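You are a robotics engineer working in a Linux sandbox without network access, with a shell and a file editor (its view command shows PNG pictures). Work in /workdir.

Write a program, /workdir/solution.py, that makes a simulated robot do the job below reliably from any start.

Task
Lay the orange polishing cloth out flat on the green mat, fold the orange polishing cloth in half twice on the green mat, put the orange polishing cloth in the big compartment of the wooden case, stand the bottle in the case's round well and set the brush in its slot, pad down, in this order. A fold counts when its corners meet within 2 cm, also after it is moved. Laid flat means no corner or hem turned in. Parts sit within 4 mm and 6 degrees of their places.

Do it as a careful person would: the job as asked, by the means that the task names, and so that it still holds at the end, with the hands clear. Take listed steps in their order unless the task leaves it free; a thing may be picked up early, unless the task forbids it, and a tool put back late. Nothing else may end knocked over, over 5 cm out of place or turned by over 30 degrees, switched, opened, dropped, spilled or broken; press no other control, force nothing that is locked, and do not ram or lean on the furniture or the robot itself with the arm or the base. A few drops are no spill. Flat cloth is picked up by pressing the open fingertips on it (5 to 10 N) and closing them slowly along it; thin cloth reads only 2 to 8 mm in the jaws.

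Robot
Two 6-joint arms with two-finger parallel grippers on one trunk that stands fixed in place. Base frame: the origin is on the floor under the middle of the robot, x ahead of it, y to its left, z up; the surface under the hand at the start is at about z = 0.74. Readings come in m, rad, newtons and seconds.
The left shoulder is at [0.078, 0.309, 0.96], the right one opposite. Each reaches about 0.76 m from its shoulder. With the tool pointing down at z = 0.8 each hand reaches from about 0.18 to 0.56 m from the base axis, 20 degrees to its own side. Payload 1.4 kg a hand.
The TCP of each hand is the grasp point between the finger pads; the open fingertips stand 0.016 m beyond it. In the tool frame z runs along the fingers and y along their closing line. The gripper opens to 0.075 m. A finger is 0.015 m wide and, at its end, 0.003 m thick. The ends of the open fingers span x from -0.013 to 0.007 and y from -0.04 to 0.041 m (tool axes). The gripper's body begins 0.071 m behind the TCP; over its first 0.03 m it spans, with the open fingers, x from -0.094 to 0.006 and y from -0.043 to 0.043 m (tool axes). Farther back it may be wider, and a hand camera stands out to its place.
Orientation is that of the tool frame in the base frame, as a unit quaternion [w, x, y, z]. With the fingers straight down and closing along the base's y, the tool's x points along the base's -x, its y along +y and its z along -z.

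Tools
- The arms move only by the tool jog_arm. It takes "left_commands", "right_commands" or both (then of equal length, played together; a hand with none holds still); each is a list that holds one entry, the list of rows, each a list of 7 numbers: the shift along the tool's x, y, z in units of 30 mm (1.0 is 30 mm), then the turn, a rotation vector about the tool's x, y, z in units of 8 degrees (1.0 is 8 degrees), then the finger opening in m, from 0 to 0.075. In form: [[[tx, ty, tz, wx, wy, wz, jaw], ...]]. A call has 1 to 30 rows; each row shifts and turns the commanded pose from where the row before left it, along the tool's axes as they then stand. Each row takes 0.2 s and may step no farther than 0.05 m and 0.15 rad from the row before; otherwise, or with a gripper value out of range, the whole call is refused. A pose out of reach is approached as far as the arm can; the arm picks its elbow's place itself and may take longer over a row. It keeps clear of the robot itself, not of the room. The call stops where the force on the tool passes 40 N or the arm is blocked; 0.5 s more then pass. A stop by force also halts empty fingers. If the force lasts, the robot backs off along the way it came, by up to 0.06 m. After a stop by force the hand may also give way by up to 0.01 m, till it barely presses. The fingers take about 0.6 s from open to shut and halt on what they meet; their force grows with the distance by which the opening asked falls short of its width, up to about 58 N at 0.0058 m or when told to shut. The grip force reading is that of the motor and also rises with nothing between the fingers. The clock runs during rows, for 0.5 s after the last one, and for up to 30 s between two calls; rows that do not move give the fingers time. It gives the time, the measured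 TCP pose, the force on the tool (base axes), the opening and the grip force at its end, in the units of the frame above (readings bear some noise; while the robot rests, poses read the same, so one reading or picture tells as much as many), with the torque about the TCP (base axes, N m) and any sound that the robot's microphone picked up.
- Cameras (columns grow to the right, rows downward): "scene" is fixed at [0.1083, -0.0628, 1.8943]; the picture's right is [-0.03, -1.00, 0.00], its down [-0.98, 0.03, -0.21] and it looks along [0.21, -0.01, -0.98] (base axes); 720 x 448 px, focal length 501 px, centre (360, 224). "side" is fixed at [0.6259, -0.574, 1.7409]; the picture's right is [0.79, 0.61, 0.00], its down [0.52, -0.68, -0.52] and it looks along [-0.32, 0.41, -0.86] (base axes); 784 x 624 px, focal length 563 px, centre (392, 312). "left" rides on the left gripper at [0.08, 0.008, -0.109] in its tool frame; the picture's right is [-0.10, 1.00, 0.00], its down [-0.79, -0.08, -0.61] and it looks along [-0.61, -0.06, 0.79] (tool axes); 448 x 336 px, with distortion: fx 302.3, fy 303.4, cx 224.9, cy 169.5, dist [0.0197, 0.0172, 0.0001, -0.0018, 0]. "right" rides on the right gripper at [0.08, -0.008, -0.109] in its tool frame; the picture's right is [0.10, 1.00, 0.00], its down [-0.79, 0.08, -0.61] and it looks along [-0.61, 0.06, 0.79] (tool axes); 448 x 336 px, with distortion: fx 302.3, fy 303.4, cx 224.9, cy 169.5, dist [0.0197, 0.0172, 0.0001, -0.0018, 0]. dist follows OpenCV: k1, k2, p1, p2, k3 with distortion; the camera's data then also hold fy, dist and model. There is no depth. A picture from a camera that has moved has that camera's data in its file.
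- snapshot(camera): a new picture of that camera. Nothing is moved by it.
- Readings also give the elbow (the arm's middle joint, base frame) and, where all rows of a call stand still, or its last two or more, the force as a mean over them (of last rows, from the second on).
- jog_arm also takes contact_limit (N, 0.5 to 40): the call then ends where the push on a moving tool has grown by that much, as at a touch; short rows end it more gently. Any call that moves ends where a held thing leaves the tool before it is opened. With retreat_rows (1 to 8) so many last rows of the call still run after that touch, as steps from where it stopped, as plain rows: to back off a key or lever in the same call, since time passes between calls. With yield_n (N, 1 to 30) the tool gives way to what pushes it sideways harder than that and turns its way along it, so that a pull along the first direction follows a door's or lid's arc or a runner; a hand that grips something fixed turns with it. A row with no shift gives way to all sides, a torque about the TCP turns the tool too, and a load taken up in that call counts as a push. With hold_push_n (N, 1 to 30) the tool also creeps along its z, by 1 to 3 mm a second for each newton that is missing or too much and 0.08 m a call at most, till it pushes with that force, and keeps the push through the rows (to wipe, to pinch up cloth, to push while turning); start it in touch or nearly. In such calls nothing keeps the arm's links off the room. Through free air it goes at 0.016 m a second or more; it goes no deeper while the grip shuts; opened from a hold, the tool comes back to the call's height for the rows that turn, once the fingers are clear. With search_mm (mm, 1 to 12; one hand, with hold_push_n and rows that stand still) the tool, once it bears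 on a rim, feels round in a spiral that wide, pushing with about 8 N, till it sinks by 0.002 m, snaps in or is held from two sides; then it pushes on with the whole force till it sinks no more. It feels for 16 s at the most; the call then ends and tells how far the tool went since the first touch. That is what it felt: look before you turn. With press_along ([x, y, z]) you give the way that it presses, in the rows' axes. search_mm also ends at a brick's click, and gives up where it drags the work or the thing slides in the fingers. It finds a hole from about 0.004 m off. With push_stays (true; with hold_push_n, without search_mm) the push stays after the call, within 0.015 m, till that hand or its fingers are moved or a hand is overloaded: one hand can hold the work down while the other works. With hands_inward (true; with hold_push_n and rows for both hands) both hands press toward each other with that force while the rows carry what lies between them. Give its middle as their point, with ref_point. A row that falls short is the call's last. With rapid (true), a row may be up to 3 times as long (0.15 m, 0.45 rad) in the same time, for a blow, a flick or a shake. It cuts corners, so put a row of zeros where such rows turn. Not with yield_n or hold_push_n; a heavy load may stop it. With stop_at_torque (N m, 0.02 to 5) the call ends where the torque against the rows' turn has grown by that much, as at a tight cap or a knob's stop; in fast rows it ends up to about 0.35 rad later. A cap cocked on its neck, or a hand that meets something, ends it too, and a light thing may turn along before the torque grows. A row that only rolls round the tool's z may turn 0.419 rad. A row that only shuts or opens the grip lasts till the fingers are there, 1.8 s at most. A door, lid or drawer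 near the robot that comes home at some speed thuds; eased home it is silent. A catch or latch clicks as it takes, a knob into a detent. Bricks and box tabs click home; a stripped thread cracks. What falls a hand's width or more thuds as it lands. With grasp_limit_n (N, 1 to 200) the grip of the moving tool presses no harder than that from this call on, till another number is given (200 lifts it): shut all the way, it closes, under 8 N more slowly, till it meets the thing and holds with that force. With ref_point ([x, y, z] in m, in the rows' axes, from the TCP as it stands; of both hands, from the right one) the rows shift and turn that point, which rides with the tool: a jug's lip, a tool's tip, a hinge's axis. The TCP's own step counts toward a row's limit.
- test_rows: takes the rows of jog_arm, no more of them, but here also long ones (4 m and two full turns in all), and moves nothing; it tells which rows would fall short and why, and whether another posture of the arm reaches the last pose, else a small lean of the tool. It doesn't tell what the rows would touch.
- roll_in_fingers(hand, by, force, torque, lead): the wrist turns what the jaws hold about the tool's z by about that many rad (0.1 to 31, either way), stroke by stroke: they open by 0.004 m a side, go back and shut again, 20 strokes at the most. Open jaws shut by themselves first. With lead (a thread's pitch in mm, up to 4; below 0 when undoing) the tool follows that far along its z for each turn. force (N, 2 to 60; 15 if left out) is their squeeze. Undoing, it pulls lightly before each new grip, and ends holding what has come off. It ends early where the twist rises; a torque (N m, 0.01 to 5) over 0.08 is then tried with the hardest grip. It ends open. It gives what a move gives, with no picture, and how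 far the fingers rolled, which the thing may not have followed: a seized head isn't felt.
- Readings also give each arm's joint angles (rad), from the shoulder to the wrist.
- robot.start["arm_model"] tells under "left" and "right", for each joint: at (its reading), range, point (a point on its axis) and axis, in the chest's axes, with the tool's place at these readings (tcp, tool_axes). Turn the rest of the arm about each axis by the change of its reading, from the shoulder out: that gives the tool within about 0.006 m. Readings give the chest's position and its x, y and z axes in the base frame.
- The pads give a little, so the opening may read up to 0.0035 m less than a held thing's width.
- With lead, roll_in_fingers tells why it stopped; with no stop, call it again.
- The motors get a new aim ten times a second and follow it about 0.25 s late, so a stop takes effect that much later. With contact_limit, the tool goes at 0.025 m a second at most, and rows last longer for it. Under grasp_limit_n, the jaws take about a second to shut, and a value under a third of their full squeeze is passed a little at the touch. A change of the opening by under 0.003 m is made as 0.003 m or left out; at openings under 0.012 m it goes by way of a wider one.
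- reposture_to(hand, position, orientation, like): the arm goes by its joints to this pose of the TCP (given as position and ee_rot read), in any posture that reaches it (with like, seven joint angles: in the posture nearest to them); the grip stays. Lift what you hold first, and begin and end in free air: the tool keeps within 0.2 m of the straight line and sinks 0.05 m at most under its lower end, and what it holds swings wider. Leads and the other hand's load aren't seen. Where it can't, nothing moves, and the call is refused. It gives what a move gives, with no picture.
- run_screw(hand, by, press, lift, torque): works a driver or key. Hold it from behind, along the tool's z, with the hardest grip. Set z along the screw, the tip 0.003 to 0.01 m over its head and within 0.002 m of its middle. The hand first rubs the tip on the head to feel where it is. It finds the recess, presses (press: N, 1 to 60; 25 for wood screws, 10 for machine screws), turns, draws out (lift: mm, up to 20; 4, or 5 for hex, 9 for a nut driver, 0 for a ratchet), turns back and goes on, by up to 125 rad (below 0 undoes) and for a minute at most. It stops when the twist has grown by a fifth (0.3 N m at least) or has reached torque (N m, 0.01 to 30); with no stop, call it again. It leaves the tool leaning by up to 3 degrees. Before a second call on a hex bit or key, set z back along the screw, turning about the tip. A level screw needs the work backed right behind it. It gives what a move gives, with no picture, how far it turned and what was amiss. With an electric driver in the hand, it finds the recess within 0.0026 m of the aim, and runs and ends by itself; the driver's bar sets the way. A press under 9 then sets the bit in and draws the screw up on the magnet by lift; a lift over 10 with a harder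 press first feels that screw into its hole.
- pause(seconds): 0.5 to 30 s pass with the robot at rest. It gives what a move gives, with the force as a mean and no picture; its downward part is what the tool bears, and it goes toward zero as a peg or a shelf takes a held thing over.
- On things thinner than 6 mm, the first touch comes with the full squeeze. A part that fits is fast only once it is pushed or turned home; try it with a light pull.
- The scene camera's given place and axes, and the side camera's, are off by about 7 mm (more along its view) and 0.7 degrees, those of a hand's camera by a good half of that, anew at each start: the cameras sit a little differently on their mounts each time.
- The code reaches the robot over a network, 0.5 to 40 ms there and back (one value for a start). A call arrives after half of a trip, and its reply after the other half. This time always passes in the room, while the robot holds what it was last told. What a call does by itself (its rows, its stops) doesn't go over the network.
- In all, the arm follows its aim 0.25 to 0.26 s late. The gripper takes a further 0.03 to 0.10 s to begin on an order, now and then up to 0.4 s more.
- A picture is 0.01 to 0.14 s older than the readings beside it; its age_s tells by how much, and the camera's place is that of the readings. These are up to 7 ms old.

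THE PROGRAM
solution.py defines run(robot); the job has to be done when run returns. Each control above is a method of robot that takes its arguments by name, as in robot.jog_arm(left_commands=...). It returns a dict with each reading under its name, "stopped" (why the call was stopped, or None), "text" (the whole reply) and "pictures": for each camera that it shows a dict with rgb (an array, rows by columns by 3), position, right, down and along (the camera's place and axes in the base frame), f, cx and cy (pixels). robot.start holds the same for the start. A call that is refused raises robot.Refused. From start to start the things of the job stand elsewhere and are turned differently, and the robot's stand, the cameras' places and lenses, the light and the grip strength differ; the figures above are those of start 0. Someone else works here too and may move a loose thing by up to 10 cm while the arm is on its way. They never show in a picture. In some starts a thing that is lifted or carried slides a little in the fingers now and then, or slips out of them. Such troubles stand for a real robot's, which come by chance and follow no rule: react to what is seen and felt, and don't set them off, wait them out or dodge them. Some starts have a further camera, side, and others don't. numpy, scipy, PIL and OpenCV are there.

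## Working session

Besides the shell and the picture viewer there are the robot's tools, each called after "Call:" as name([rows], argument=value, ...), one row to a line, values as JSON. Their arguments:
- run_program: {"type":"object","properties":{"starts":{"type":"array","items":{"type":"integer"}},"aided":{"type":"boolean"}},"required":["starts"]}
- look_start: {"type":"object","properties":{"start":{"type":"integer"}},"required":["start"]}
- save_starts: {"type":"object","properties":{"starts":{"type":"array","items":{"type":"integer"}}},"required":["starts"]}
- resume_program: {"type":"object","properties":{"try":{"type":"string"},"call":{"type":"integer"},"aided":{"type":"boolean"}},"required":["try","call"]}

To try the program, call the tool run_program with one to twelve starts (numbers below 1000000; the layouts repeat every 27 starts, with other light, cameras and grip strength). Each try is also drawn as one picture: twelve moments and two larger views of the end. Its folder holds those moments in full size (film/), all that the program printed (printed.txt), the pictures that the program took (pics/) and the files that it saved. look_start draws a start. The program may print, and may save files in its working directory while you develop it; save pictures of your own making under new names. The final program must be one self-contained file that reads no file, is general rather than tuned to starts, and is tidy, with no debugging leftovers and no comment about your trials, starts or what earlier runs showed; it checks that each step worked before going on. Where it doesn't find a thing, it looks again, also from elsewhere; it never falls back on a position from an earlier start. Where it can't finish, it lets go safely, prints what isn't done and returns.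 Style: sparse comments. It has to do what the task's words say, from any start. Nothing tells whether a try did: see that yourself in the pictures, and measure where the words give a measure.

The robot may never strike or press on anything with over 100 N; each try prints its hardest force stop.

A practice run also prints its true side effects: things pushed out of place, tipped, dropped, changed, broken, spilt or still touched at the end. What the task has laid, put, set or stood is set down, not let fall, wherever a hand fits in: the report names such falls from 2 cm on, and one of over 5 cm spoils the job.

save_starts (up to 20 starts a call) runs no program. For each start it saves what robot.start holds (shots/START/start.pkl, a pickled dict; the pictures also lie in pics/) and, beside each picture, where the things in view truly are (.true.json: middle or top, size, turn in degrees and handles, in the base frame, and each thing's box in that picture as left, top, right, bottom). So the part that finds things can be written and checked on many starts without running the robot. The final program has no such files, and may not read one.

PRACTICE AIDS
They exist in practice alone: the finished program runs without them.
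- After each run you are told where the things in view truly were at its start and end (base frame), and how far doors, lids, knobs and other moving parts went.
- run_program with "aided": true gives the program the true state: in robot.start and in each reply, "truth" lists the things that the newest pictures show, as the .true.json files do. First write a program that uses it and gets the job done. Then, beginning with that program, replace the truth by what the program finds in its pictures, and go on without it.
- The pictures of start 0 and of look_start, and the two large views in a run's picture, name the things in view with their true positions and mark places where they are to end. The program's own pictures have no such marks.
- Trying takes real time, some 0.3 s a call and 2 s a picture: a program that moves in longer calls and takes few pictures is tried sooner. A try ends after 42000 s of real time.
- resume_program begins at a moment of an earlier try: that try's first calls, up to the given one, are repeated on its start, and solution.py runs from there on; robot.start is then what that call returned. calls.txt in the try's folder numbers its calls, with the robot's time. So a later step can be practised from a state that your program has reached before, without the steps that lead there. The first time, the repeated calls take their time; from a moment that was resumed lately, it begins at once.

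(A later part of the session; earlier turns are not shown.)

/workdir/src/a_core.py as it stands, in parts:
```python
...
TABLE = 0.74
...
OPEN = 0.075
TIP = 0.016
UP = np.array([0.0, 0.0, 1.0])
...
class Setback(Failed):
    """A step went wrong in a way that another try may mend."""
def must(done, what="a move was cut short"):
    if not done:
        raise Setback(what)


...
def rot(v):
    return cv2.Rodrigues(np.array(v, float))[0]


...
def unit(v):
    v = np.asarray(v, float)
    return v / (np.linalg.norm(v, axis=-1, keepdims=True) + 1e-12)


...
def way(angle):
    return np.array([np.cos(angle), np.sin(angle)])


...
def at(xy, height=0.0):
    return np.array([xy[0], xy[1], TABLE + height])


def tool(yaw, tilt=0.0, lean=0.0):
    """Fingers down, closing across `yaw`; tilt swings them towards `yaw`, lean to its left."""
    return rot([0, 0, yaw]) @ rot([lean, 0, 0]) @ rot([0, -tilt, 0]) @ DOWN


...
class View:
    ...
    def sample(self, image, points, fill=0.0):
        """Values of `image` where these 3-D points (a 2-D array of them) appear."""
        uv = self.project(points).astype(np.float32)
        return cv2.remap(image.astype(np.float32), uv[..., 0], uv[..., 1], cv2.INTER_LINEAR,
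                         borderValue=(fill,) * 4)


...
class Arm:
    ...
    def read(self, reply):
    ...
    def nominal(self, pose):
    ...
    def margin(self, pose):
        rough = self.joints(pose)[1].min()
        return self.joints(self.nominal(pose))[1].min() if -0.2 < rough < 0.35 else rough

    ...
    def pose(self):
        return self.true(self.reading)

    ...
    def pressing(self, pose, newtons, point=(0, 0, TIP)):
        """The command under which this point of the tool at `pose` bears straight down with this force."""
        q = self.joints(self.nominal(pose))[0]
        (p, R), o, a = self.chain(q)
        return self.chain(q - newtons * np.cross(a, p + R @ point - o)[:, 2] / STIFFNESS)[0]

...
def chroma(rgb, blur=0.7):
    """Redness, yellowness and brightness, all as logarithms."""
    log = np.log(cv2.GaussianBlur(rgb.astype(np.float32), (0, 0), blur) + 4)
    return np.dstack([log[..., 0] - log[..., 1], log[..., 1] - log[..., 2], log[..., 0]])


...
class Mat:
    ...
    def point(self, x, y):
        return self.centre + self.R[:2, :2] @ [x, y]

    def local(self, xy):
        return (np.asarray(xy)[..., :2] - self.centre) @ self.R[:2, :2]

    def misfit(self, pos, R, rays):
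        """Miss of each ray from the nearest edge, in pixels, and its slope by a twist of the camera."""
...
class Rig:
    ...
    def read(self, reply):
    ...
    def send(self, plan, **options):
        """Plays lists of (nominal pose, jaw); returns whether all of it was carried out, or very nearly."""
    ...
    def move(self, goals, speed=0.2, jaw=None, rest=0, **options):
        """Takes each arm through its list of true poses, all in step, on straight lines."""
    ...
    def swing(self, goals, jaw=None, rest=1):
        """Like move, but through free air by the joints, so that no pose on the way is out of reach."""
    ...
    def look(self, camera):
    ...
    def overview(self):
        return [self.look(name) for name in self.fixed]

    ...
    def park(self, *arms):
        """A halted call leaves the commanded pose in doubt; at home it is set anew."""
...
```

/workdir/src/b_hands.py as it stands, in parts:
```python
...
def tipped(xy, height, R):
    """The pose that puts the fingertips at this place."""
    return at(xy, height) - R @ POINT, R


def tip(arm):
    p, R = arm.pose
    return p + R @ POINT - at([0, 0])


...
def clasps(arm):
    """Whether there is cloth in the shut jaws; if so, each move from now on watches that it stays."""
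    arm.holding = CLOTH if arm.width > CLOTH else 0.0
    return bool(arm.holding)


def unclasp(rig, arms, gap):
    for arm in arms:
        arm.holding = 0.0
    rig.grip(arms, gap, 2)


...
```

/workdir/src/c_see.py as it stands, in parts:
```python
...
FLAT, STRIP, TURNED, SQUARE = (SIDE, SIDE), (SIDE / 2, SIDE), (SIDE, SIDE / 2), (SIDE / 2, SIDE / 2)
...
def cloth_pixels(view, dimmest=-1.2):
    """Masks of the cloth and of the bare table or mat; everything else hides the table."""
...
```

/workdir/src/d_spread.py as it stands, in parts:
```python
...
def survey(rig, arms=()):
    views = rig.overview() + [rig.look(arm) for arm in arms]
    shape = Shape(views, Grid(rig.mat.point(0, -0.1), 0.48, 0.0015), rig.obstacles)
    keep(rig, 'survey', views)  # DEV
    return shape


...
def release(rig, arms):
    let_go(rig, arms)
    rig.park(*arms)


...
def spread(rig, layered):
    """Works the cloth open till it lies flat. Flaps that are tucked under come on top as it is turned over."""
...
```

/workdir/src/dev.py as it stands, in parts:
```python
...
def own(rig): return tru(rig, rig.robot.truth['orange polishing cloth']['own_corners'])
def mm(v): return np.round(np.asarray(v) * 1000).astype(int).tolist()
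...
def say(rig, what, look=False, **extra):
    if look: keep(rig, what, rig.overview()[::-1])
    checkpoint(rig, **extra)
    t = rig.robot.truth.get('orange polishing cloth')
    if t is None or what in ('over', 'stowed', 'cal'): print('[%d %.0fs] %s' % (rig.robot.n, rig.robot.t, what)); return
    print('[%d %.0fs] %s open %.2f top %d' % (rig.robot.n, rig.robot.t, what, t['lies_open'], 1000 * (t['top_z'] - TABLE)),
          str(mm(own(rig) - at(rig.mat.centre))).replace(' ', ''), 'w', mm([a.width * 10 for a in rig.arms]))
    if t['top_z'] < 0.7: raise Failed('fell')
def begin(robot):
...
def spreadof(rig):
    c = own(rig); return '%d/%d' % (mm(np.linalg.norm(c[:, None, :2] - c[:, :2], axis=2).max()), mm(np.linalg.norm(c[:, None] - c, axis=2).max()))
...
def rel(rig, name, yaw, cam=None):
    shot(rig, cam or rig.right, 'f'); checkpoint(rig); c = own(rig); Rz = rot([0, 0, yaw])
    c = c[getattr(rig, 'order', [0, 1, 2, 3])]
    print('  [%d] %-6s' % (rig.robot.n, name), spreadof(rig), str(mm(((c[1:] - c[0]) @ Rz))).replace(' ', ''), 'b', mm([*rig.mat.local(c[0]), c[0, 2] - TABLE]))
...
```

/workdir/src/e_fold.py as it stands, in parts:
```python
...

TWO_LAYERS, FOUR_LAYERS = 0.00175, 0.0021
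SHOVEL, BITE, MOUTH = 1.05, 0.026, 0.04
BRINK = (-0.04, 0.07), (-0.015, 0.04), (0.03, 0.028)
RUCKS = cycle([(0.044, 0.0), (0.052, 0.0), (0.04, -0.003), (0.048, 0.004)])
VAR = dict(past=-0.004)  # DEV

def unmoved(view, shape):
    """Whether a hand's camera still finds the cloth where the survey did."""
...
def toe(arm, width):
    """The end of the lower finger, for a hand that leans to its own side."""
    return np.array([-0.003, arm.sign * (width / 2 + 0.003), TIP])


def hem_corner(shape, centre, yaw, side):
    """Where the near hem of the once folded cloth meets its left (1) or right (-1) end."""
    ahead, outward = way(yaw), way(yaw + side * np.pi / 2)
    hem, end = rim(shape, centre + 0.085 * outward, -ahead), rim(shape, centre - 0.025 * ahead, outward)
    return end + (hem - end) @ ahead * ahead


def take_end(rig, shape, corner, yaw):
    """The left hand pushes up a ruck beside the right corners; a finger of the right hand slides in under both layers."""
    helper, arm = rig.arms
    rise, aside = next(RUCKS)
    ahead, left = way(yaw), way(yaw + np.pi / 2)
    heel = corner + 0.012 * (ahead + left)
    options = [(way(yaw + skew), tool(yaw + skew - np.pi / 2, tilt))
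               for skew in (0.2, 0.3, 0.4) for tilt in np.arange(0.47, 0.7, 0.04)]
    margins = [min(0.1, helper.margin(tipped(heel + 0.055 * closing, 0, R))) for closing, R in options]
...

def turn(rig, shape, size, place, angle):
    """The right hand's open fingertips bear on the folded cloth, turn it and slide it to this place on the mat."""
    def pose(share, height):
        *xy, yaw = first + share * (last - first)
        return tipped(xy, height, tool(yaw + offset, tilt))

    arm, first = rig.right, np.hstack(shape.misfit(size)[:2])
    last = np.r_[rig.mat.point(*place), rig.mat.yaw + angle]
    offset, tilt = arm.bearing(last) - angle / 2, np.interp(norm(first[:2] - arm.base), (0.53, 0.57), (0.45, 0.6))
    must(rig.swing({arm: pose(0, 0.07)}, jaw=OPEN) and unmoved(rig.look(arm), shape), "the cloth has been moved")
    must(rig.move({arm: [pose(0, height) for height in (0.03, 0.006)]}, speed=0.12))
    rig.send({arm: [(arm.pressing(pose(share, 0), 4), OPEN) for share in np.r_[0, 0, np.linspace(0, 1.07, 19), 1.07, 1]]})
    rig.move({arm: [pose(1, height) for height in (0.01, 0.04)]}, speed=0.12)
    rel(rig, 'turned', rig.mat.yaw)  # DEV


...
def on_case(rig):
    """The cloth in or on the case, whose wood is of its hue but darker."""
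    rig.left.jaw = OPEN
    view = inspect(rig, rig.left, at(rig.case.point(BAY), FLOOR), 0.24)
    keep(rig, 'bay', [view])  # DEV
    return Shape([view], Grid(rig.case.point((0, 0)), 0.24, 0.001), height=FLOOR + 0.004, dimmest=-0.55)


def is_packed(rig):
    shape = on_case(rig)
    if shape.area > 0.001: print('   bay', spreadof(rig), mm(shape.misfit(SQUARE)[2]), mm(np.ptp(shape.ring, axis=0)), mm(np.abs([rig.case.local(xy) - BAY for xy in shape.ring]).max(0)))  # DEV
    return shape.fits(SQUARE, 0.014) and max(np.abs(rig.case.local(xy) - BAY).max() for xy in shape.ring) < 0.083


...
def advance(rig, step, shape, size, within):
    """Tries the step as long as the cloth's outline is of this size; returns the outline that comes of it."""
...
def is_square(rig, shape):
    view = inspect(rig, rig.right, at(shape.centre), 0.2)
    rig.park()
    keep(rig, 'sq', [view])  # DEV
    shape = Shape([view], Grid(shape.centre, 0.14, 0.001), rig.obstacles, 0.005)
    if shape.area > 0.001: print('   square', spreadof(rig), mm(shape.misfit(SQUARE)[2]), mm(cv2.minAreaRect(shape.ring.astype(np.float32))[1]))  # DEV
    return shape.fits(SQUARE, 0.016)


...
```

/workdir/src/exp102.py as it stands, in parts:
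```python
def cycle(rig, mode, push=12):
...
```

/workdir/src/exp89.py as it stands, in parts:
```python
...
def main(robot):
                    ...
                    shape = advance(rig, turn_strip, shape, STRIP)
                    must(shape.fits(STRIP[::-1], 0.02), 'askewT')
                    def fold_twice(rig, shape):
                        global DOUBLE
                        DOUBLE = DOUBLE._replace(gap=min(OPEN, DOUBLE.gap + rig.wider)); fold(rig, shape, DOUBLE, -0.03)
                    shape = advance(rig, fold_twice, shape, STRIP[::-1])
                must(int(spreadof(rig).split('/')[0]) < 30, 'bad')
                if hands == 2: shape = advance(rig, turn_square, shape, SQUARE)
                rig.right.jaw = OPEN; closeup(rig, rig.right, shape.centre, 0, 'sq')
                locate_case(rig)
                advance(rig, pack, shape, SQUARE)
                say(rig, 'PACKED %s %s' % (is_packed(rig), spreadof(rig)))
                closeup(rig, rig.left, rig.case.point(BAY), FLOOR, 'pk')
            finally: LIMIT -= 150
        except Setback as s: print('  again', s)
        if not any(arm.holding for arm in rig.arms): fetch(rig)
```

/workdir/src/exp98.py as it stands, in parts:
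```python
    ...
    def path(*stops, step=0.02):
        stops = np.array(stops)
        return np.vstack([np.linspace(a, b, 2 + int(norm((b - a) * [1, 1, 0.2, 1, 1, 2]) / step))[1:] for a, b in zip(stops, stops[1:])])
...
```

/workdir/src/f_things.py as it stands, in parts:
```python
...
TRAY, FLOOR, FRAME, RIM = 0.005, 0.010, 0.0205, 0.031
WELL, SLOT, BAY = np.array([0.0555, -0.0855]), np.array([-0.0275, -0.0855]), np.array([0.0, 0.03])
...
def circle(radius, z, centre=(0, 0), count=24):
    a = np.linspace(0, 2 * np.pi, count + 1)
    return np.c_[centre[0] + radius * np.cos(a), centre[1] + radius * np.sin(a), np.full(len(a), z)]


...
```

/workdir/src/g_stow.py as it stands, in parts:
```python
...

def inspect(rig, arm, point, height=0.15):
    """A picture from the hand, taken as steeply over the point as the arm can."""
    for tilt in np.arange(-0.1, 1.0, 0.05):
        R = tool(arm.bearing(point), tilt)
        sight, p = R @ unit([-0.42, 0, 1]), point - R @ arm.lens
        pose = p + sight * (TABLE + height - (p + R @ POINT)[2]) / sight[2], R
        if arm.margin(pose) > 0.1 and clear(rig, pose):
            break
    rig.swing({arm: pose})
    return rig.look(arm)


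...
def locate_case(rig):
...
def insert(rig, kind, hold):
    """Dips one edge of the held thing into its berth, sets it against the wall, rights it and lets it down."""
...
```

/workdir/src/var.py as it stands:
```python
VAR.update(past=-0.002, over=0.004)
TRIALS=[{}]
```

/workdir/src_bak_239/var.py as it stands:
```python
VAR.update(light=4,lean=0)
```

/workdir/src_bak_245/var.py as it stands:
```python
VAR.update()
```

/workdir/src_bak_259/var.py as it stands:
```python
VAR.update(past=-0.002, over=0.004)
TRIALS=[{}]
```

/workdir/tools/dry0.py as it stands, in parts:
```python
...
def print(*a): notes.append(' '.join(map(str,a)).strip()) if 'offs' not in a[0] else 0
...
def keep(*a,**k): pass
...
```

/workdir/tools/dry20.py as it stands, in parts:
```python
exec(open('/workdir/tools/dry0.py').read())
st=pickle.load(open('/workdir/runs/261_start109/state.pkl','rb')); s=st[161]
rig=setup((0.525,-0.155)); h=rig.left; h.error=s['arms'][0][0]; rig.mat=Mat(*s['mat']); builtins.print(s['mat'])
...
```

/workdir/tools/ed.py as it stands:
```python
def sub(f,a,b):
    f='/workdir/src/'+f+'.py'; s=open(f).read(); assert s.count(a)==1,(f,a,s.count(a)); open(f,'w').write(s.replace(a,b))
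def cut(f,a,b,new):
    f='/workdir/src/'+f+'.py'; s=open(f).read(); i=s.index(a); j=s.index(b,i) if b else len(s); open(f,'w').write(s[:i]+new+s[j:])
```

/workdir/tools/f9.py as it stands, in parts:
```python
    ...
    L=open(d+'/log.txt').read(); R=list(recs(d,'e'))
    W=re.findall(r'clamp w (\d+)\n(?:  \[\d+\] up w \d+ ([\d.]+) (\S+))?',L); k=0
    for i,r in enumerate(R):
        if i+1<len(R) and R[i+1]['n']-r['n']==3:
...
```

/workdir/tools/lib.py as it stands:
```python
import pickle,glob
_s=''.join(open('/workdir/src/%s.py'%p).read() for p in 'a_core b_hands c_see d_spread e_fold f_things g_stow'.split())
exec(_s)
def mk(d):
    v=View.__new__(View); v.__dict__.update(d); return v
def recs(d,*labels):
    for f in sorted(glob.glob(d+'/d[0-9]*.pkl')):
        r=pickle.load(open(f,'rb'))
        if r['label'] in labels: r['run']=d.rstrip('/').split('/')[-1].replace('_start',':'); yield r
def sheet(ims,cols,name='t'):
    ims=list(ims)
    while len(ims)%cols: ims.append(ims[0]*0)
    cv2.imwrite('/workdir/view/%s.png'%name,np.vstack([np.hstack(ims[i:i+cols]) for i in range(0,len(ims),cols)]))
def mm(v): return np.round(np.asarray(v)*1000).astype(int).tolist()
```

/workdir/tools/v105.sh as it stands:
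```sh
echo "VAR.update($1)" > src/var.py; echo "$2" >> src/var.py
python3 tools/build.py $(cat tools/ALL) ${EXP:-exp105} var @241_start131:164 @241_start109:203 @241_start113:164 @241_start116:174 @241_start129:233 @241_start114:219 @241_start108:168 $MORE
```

```bash
cd /workdir && cp -r src src_bak_261 && python3 - <<'E'
exec(open('tools/ed.py').read())
cut('e_fold','def take_end','def turn(rig', '''def headroom(view, arm, corner, ahead):
    """How high the cloth's end stands off the mat, over a fingertip's width, at each of the places ALONG it.
    The lower finger rests on the mat."""
    heights = np.arange(-0.008, 0.025, 0.0005)
    level = (view.tool[0] + view.tool[1] @ toe(arm, MOUTH))[2]
    points = np.r_[corner, level] + ALONG[:, None, None] * np.r_[ahead, 0] + heights[:, None] * UP
    met = view.sample(chroma(view.rgb)[..., 0] - view.wood[0], points) > -0.15
    return ndi.minimum_filter1d(heights[np.argmax(met, 1)], 10)


def take_end(rig, shape, corner, yaw):
    """The left hand pushes up a ruck beside the right corners; a finger of the right hand slides in under both layers."""
    helper, arm = rig.arms
    ahead, left = way(yaw), way(yaw + np.pi / 2)
    heel = corner + 0.012 * ahead + VAR['my'] * left
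    options = [(way(yaw + skew), tool(yaw + skew - np.pi / 2, tilt))
               for skew in np.arange(0.2, 0.75, 0.1) for tilt in np.arange(0.47, 0.7, 0.04)]
    margins = [min(0.07, helper.margin(tipped(heel + 0.05 * closing, 0, R))) for closing, R in options]
    closing, level = options[np.argmax(margins)]
    must(max(margins) > 0.03, "the cloth is out of reach")

    def rucking(height, width=OPEN, back=0.0):
        return tipped(heel + (OPEN - width / 2) * closing + back * left, height, level)

    def shovel(depth, height, crest=0.04, width=MOUTH):
        R = tool(yaw, 0, 1.2)
        return at(corner + depth * left + crest * ahead, height) - R @ toe(arm, width), R

    def squeezing(widths, force=17):
        return [(helper.pressing(rucking(0, width), force), width) for width in widths]

    def sliding(depths, crests):
        return [(arm.pressing(shovel(depth, 0, crest), VAR['toe'], toe(arm, MOUTH)), MOUTH)
                for depth, crest in np.broadcast(depths, crests)]

    must(rig.swing({helper: rucking(0.06, back=0.04), arm: shovel(-0.035, 0.05)}, jaw=OPEN))
    must(unmoved(rig.look(helper), shape), "the cloth has been moved")
    arm.jaw = MOUTH
    must(rig.move({helper: [rucking(0.03, back=0.01), rucking(0.008)], arm: [shovel(-0.025, h) for h in (0.03, 0.008)]},
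                  speed=0.1))
    rig.send({helper: [squeezing([OPEN], force)[0] for force in (0, 6, 12, 17)], arm: sliding([-0.025], 0.04)})
    view = rig.look(arm)
    parallax = (corner - view.pos[:2]) @ left / (view.pos[2] - TABLE)
    keep(rig, 'r', [view], corner=corner, ahead=ahead, w=OPEN); print('  end option', np.argmax(margins), '%.2f' % max(margins), 'toe z', mm((view.tool[0] + view.tool[1] @ toe(arm, MOUTH))[2] - TABLE), 'base', mm(np.percentile(headroom(view, arm, corner, ahead), [20, 50, 80])), 'par %.1f' % parallax)  # DEV
    corner = corner + np.clip(parallax * np.percentile(headroom(view, arm, corner, ahead), 20), -0.008, 0.008) * left
    for ruck in OPEN - np.arange(0.009, 0.03, 0.004):
        rig.send({helper: squeezing(np.linspace(helper.jaw, ruck, 3)[1:])})
        view = rig.look(arm)
        room = headroom(view, arm, corner, ahead)
        keep(rig, 'r', [view], corner=corner, ahead=ahead, w=ruck); print('    ruck', mm(ruck), mm(helper.width), 'room', mm(room.max()), 'at', mm(ALONG[np.argmax(room)]))  # DEV
        if room.max() > VAR['room']:
            break
    crest = ALONG[np.argmax(ndi.gaussian_filter1d(np.minimum(room, 0.007), 3))]
    rig.send({arm: sliding(np.r_[-0.022, np.linspace(-0.018, 0.026, 7), 0.026], crest)})
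    keep(rig, 'r', [rig.look(arm)], corner=corner, ahead=ahead, w=-1); print('    in', mm(crest), mm(rot([0, 0, -yaw]) @ (arm.pose[0] + arm.pose[1] @ toe(arm, MOUTH) - at(corner))))  # DEV
    widths = np.linspace(ruck, 0.068, 4)
    crests = crest - 0.5 * (widths - ruck)
    rig.send({helper: squeezing(widths, 10),
              arm: [(arm.nominal(shovel(0.026, 0.003, crest)), MOUTH) for crest in crests]
              + [(arm.nominal(shovel(0.022, 0.004 + 0.2 * (MOUTH - width), crests[-1], width)), width)
                 for width in (0.03, 0.02, 0.01, 0, 0, 0)]})
    rig.move({helper: [rucking(0.01, 0.068), rucking(0.04, 0.068, 0.02), rucking(0.07, back=0.17)]}, speed=0.15)
    rig.park(helper)


def fold_twice(rig, shape):
    """The right hand lays the right end over on the left one. It soon points down, so that the corners stay together."""
    arm = rig.right
    centre, yaw, _ = shape.misfit(STRIP)
    ahead, left = way(yaw), way(yaw + np.pi / 2)
    corner = hem_corner(shape, centre, yaw, -1)
    take_end(rig, shape, corner, yaw)
    first = tip(arm)[:2]

    def held(xy, height, least=-0.2, tilt=VAR['tilt']):
        poses = [tipped(xy, height, tool(yaw, tilt, lean)) for lean in np.arange(least, 1.3, 0.04)]
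        return next((pose for pose in poses if arm.margin(pose) > 0.08), poses[-1])

    def arc(steps):
        return rig.move({arm: [held(first + (last - first) * (1 - np.cos(t)) / 2, 0.08 * np.sin(t) + 0.014,
                                    np.interp(t, (0, 1.3, np.pi), (1.2, 0, -0.2)), np.interp(t, (1.3, 2.3), (0, VAR['tilt'])))
                               for t in np.array(steps) * np.pi / 12]}, speed=0.125, rest=1)

    def give_up():
        unclasp(rig, [arm], 0.014)
        rig.move({arm: [held(first - out * left, height, 1.2, 0) for out, height in ((0.037, 0.012), (0.047, 0.05))]},
                 speed=0.1)
        raise Setback("the right hand did not get under both layers")

    print('  clamp w', mm(arm.width * 10))  # DEV
    if not (clasps(arm) and TWO_LAYERS < arm.width < PLEATED):
        give_up()
    goal = hem_corner(survey(rig), centre, yaw, 1)
    last = goal + (first - corner) @ ahead * ahead + (VAR['past'] - 0.022) * left
    must(arc(range(1, 6)))
    view = rig.look(arm)
    bared = np.array([[at(corner + x * ahead + y * left, 0.002) for x in (0.015, 0.025, 0.035)] for y in (0.02, 0.03, 0.04)])
    keep(rig, 'e', [view]); print('  [%d] up w' % rig.robot.n, mm(arm.width * 10), '%.2f' % view.sample(cloth_pixels(view)[0], bared).mean(), str(mm(own(rig)[[rig.order[3], rig.order[2]]] - tip(arm) - at([0, 0]))).replace(' ', ''))  # DEV
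    if view.sample(cloth_pixels(view)[0], bared).mean() > 0.3 or VAR['trial']:
        must(arc(range(4, -1, -1)))
        give_up()
    must(arc(range(6, 13)))
    unclasp(rig, [arm], 0.02)
    rel(rig, 'laid2', yaw); print('  lean %.2f' % (arm.pose[1][:2, 2] @ left))  # DEV
    rig.move({arm: [held(last + on * left, height) for on, height in ((0.012, 0.018), (0.028, 0.024), (0.035, 0.05))]},
             speed=0.06)
    rel(rig, 'free2', yaw); print('  goal', mm(rig.mat.local(goal)))  # DEV


''')
sub('e_fold',"RUCKS = cycle([(0.044, 0.0), (0.052, 0.0), (0.04, -0.003), (0.048, 0.004)])\nVAR = dict(past=-0.004)","ALONG = np.arange(0.025, 0.07, 0.001)\nVAR = dict(past=-0.004, my=0.012, toe=1.2, room=0.006, tilt=0.3, trial=False)")
sub('e_fold',"TWO_LAYERS, FOUR_LAYERS = 0.00175, 0.0021","TWO_LAYERS, FOUR_LAYERS, PLEATED = 0.00175, 0.0021, 0.00235")
E
cat > src/exp109.py <<'E'
def main(robot):
    global LIMIT
    LIMIT = 9999
    rig = begin(robot)
    shape = survey(rig)
    c = own(rig); rig.order = list(np.lexsort((c[:, 2] * np.sign(c[:, 1] - c[:, 1].mean()), c[:, 1] < c[:, 1].mean())))
    base = dict(VAR)
    for t in TRIALS:
        VAR.update(base); VAR.update(t, trial=t is not TRIALS[-1]); print(t)
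        try: fold_twice(rig, shape)
        except Setback as s: print('  setback', s)
        release(rig, rig.arms); shape = survey(rig); say(rig, 'laid')
TRIALS = [{}]
E
grep -n "fold_once \[" runs/261_start{116,128,131,109,113,110}/log.txt | cut -c1-150; cat tools/ALL
```

```text
runs/261_start116/log.txt:24:[169 265s] fold_once [65, 3, 124, 67] open 0.51 top 8 [[-77,-93,1],[-77,160,2],[-77,163,1],[-79,-89,1]] w [250, 250]
runs/261_start116/log.txt:87:[480 786s] fold_once [67, 7, 128, 70] open 0.51 top 13 [[-74,-93,1],[-77,-89,5],[-75,162,2],[-79,159,1]] w [250, 245]
runs/261_start128/log.txt:21:[151 234s] fold_once [66, 3, 66, 67] open 0.51 top 10 [[-81,-119,1],[-79,-111,2],[-82,135,6],[-83,135,5]] w [250, 250]
runs/261_start128/log.txt:88:[515 856s] fold_once [68, 4, 67, 68] open 0.50 top 12 [[-81,-120,1],[-80,-112,3],[-86,135,3],[-87,135,2]] w [250, 250]
runs/261_start131/log.txt:31:[214 344s] fold_once [70, 4, 129, 70] open 0.52 top 13 [[-143,164,3],[-134,149,13],[-143,-94,2],[-144,-89,1]] w [247, 250
runs/261_start109/log.txt:19:[144 230s] fold_once [4, 66, 65, 66] open 0.99 top 6 [[-153,160,1],[100,162,1],[100,-92,3],[-156,-93,3]] w [250, 250]
runs/261_start109/log.txt:24:[167 263s] fold_once [72, 8, 66, 68] open 0.51 top 16 [[-141,158,1],[-132,151,1],[-137,-98,1],[-141,-97,4]] w [250, 250]
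runs/261_start109/log.txt:87:[466 808s] fold_once [9, 66, 64, 66] open 0.96 top 11 [[104,-95,5],[110,154,1],[-142,153,2],[-151,-94,11]] w [250, 250]
runs/261_start109/log.txt:89:[475 822s] fold_once [8, 67, 64, 66] open 0.95 top 10 [[89,-98,5],[100,150,1],[-151,155,2],[-165,-93,10]] w [250, 250]
runs/261_start109/log.txt:94:[498 861s] fold_once [75, 6, 130, 65] open 0.52 top 14 [[-142,-90,1],[-139,166,2],[-138,161,2],[-142,-91,11]] w [250, 248
runs/261_start113/log.txt:41:[261 430s] fold_once [79, 6, 67, 67] open 0.50 top 19 [[-119,88,1],[-114,80,1],[-105,-170,1],[-110,-168,1]] w [246, 251]
runs/261_start113/log.txt:85:[476 797s] fold_once [71, 4, 129, 68] open 0.52 top 19 [[-112,-164,7],[-116,-161,1],[-120,91,1],[-114,81,19]] w [251, 248
runs/261_start110/log.txt:31:[217 362s] fold_once [65, 4, 127, 67] open 0.51 top 10 [[-135,130,1],[-131,-122,2],[-130,-125,8],[-131,122,2]] w [246, 24
runs/261_start110/log.txt:79:[464 784s] fold_once [69, 6, 129, 68] open 0.52 top 12 [[-127,-125,3],[-139,126,1],[-136,128,3],[-128,-122,9]] w [246, 25
a_core b_hands c_see d_spread e_fold f_things g_stow h_run dev
```

```bash
cd /workdir && EXP=exp109 MORE="@261_start128:151 @261_start109:167" sh tools/v105.sh "" "TRIALS=[{},{'my':0.022},{}]"
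```

```text
(no output)
```

Call:
resume_program(try="241_start116", call=174, aided=true)

```text
start 116: the program ran to its end; ended at 396 s after 89 calls; force stops 0; side effects: none; picture: runs/262_start116/film.png
truly, at the start (base frame, m): orange polishing cloth middle [0.462, -0.385, 0.754], its own corners [[0.44, -0.281, 0.741], [0.469, -0.356, 0.741], [0.56, -0.476, 0.741], [0.374, -0.395, 0.741]], 35% lying open; green mat top [0.425, -0.055, 0.74], turned -90.0 degrees; big compartment of the wooden case top [0.385, 0.298, 0.75], turned -90.0 degrees; cleaner bottle middle [0.453, 0.543, 0.789], turned -13.0 degrees; record brush middle [0.349, 0.432, 0.76], turned -81.0 degrees; cleaning job tray middle [0.385, 0.31, 0.747], turned -90.0 degrees; wooden case middle [0.385, 0.268, 0.758], turned -90.0 degrees
truly, at the end (base frame, m): orange polishing cloth middle [0.407, 0.046, 0.743], its own corners [[0.359, 0.112, 0.743], [0.349, 0.106, 0.742], [0.348, 0.112, 0.741], [0.352, 0.103, 0.743]], 27% lying open; green mat top [0.425, -0.055, 0.74], turned -90.0 degrees; big compartment of the wooden case top [0.385, 0.298, 0.75], turned -90.0 degrees; cleaner bottle middle [0.453, 0.543, 0.789], turned -13.0 degrees; record brush middle [0.349, 0.432, 0.76], turned -81.0 degrees; cleaning job tray middle [0.385, 0.31, 0.747], turned -90.0 degrees; wooden case middle [0.385, 0.268, 0.758], turned -90.0 degrees; channel one fader middle [0.384, -0.697, 0.789], slid to 0.0 (shut 0.0, open 0.07); channel two fader middle [0.381, -0.728, 0.789], slid to 0.008 (shut 0.0, open 0.07); channel three fader middle [0.366, -0.755, 0.789], slid to 0.004 (shut 0.0, open 0.07); channel four fader middle [0.351, -0.781, 0.789], slid to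 0.0 (shut 0.0, open 0.07); channel five fader middle [0.347, -0.812, 0.789], slid to 0.008 (shut 0.0, open 0.07)
truly, parts that move: channel one fader slides from 0 (shut) to 70 (open) mm: 0 at the start, 0 to 0 on the way, 0 at the end; channel two fader slides from 0 (shut) to 70 (open) mm: 8 at the start, 8 to 8 on the way, 8 at the end; channel three fader slides from 0 (shut) to 70 (open) mm: 4 at the start, 4 to 4 on the way, 4 at the end; channel four fader slides from 0 (shut) to 70 (open) mm: 0 at the start, 0 to 0 on the way, 0 at the end; channel five fader slides from 0 (shut) to 70 (open) mm: 8 at the start, 8 to 8 on the way, 8 at the end
```

```bash
cd /workdir; cat runs/262_start116/log.txt | cut -c1-170; cat > tools/f10.py <<'E'
import sys,re; sys.path.insert(0,'/workdir/tools')
from lib import *
ims=[]; only=len(sys.argv)>2
for d in sorted(glob.glob('/workdir/runs/'+sys.argv[1])):
    L=open(d+'/log.txt').read(); R=list(recs(d,'r'))
    W=re.findall(r'clamp w (\d+)\n(?:  \[\d+\] up w \d+ ([\d.]+) (\S+))?',L)+[('?','','')]; k=0
    for i,r in enumerate(R):
        v=mk(r['views'][0]); p,Rt=v.tool; t=p+Rt@np.array([-0.003,-0.023,TIP])
        xs=np.arange(0.0,0.08,0.00036); zs=np.arange(0.032,-0.008,-0.00036)
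        P=np.r_[r['corner'],t[2] if r['w']>0 else lev]+xs[None,:,None]*np.r_[r['ahead'],0]+zs[:,None,None]*UP; lev=t[2]
        im=np.clip(v.sample(v.rgb[...,::-1],P)*1.5,0,255).astype(np.uint8).copy()
        z0=int(0.032/0.00036)
        for x in range(0,80,10): cv2.circle(im,(int(x/0.36),z0),1,(255,255,255),-1)
        w=W[k]; k+=r['w']<0
        cv2.putText(im,'%s %d'%(r['run'][4:],mm(r['w'])) if r['w']>0 else 'w%s %s'%(w[0],w[2][2:].split(']')[0]),(3,12),0,0.42,(255,255,255),1)
        if not only or r['w']<0 or i+1<len(R) and R[i+1]['w']<0: ims.append(im)
sheet(ims[:88],8)
E
python3 tools/f10.py '262_*'
```

```text
{}
  end option 0 0.07 toe z -1 base [3, 3, 3] par 2.3
    ruck 66 65 room 5 at 37
    ruck 62 62 room 7 at 37
    in 39 [42, 19, -1]
  clamp w 20
  [197] up w 20 0.00 [[-28,-17,11],[-29,-19,19]]
  setback the right hand did not get under both layers
[205 309s] laid open 0.51 top 10 [[-78,-95,2],[-76,156,2],[-78,163,1],[-79,-91,1]] w [248, 250]
{'my': 0.022}
  end option 0 0.07 toe z -1 base [4, 4, 5] par 2.2
    ruck 66 65 room 5 at 66
    ruck 62 62 room 3 at 62
    ruck 58 58 room 4 at 63
    ruck 54 54 room 5 at 64
    ruck 50 50 room 6 at 45
    in 48 [52, 20, -1]
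  clamp w 20
  [229] up w 20 0.00 [[-32,0,22],[-32,4,28]]
  setback the right hand did not get under both layers
[237 360s] laid open 0.51 top 12 [[-83,-94,1],[-76,157,2],[-77,164,1],[-84,-92,1]] w [252, 253]
{}
  end option 0 0.07 toe z -1 base [1, 1, 6] par 2.3
    ruck 66 65 room 7 at 60
    in 70 [72, 13, -1]
  clamp w 20
  [253] up w 19 0.00 [[-56,-21,7],[-54,-12,7]]
  [256] laid2  13/14 [[1,-7,1],[12,0,8],[6,-9,7]] b [-77, 167, 1]
  lean -0.08
  [258] free2  12/12 [[1,-6,1],[11,0,2],[4,-9,2]] b [-77, 167, 1]
  goal [-77, 167]
[263 396s] laid open 0.27 top 14 [[-66,167,3],[-76,161,2],[-77,167,1],[-73,158,3]] w [250, 257]
```

View /workdir/view/t.png

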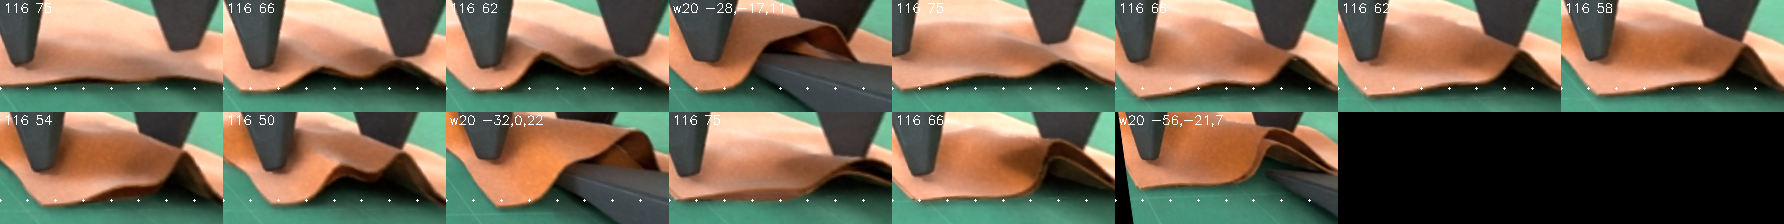

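```bash
cd /workdir && python3 - <<'E'
exec(open('tools/ed.py').read())
sub('e_fold',"ALONG = np.arange(0.025, 0.07, 0.001)","ALONG = np.arange(0.025, 0.066, 0.001)")
sub('e_fold',"    crest = ALONG[np.argmax(ndi.gaussian_filter1d(np.minimum(room, 0.007), 3))]\n    rig.send({arm: sliding(np.r_[-0.022, np.linspace(-0.018, 0.026, 7), 0.026], crest)})",
 "    crest = ALONG[np.argmax(ndi.gaussian_filter1d(room, 2) - 0.04 * ALONG)]\n    rig.send({arm: sliding(np.r_[-0.022, np.linspace(-0.018, 0.028, 7), 0.028], crest - 0.002)})")
sub('g_stow',"def inspect(rig, arm, point, height=0.15):","def inspect(rig, arm, point, height=0.15, slant=0.42):")
sub('g_stow',"unit([-0.42, 0, 1])","unit([-slant, 0, 1])")
sub('e_fold',"""    view = inspect(rig, rig.right, at(shape.centre), 0.2)
    rig.park()
    keep(rig, 'sq', [view])  # DEV
""","""    rig.right.jaw = OPEN
    view = inspect(rig, rig.right, at(shape.centre), 0.17, 0.52)
    rig.park()
    keep(rig, 'sq', [view] + rig.overview(), goal=VAR['goal'])  # DEV
""")
sub('e_fold',"print('  goal', mm(rig.mat.local(goal)))","print('  goal', mm(rig.mat.local(goal))); VAR['goal'] = goal, yaw")
sub('e_fold',"    keep(rig, 'bay', [view])  # DEV","    keep(rig, 'bay', [view], case=(rig.case.p, rig.case.R))  # DEV")
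E
cat > src/exp110.py <<'E'
def main(robot):
    global LIMIT
    LIMIT = 440
    rig = begin(robot); locate_case(rig)
    shape = spread(rig, False); say(rig, 'flat'); LIMIT = 640
    shape = advance(rig, fold_once, shape, FLAT, 0.012)
    def fold2(rig, shape):
        VAR['trial'] = rig.robot.t < 330 and not hasattr(rig, 'tried'); rig.tried = 1
        fold_twice(rig, shape)
    shape = advance(rig, fold2, shape, STRIP, 0.016)
    is_square(rig, shape)
    for _ in range(2): shape = advance(rig, turn_square, shape, SQUARE, 0.03)
    locate_case(rig)
    advance(rig, pack, shape, SQUARE, 0.03)
    say(rig, 'PACKED %s %s' % (is_packed(rig), spreadof(rig)))
    keep(rig, 'bay2', [inspect(rig, rig.left, at(rig.case.point(BAY), FLOOR), 0.15, 0.52)], case=(rig.case.p, rig.case.R))
    keep(rig, 'bay3', [inspect(rig, rig.left, at(rig.case.point(BAY + [0.045, -0.045]), FLOOR), 0.07, 0.45)], case=(rig.case.p, rig.case.R))
E
python3 tools/build.py ALL exp110
```

```text
(no output)
```

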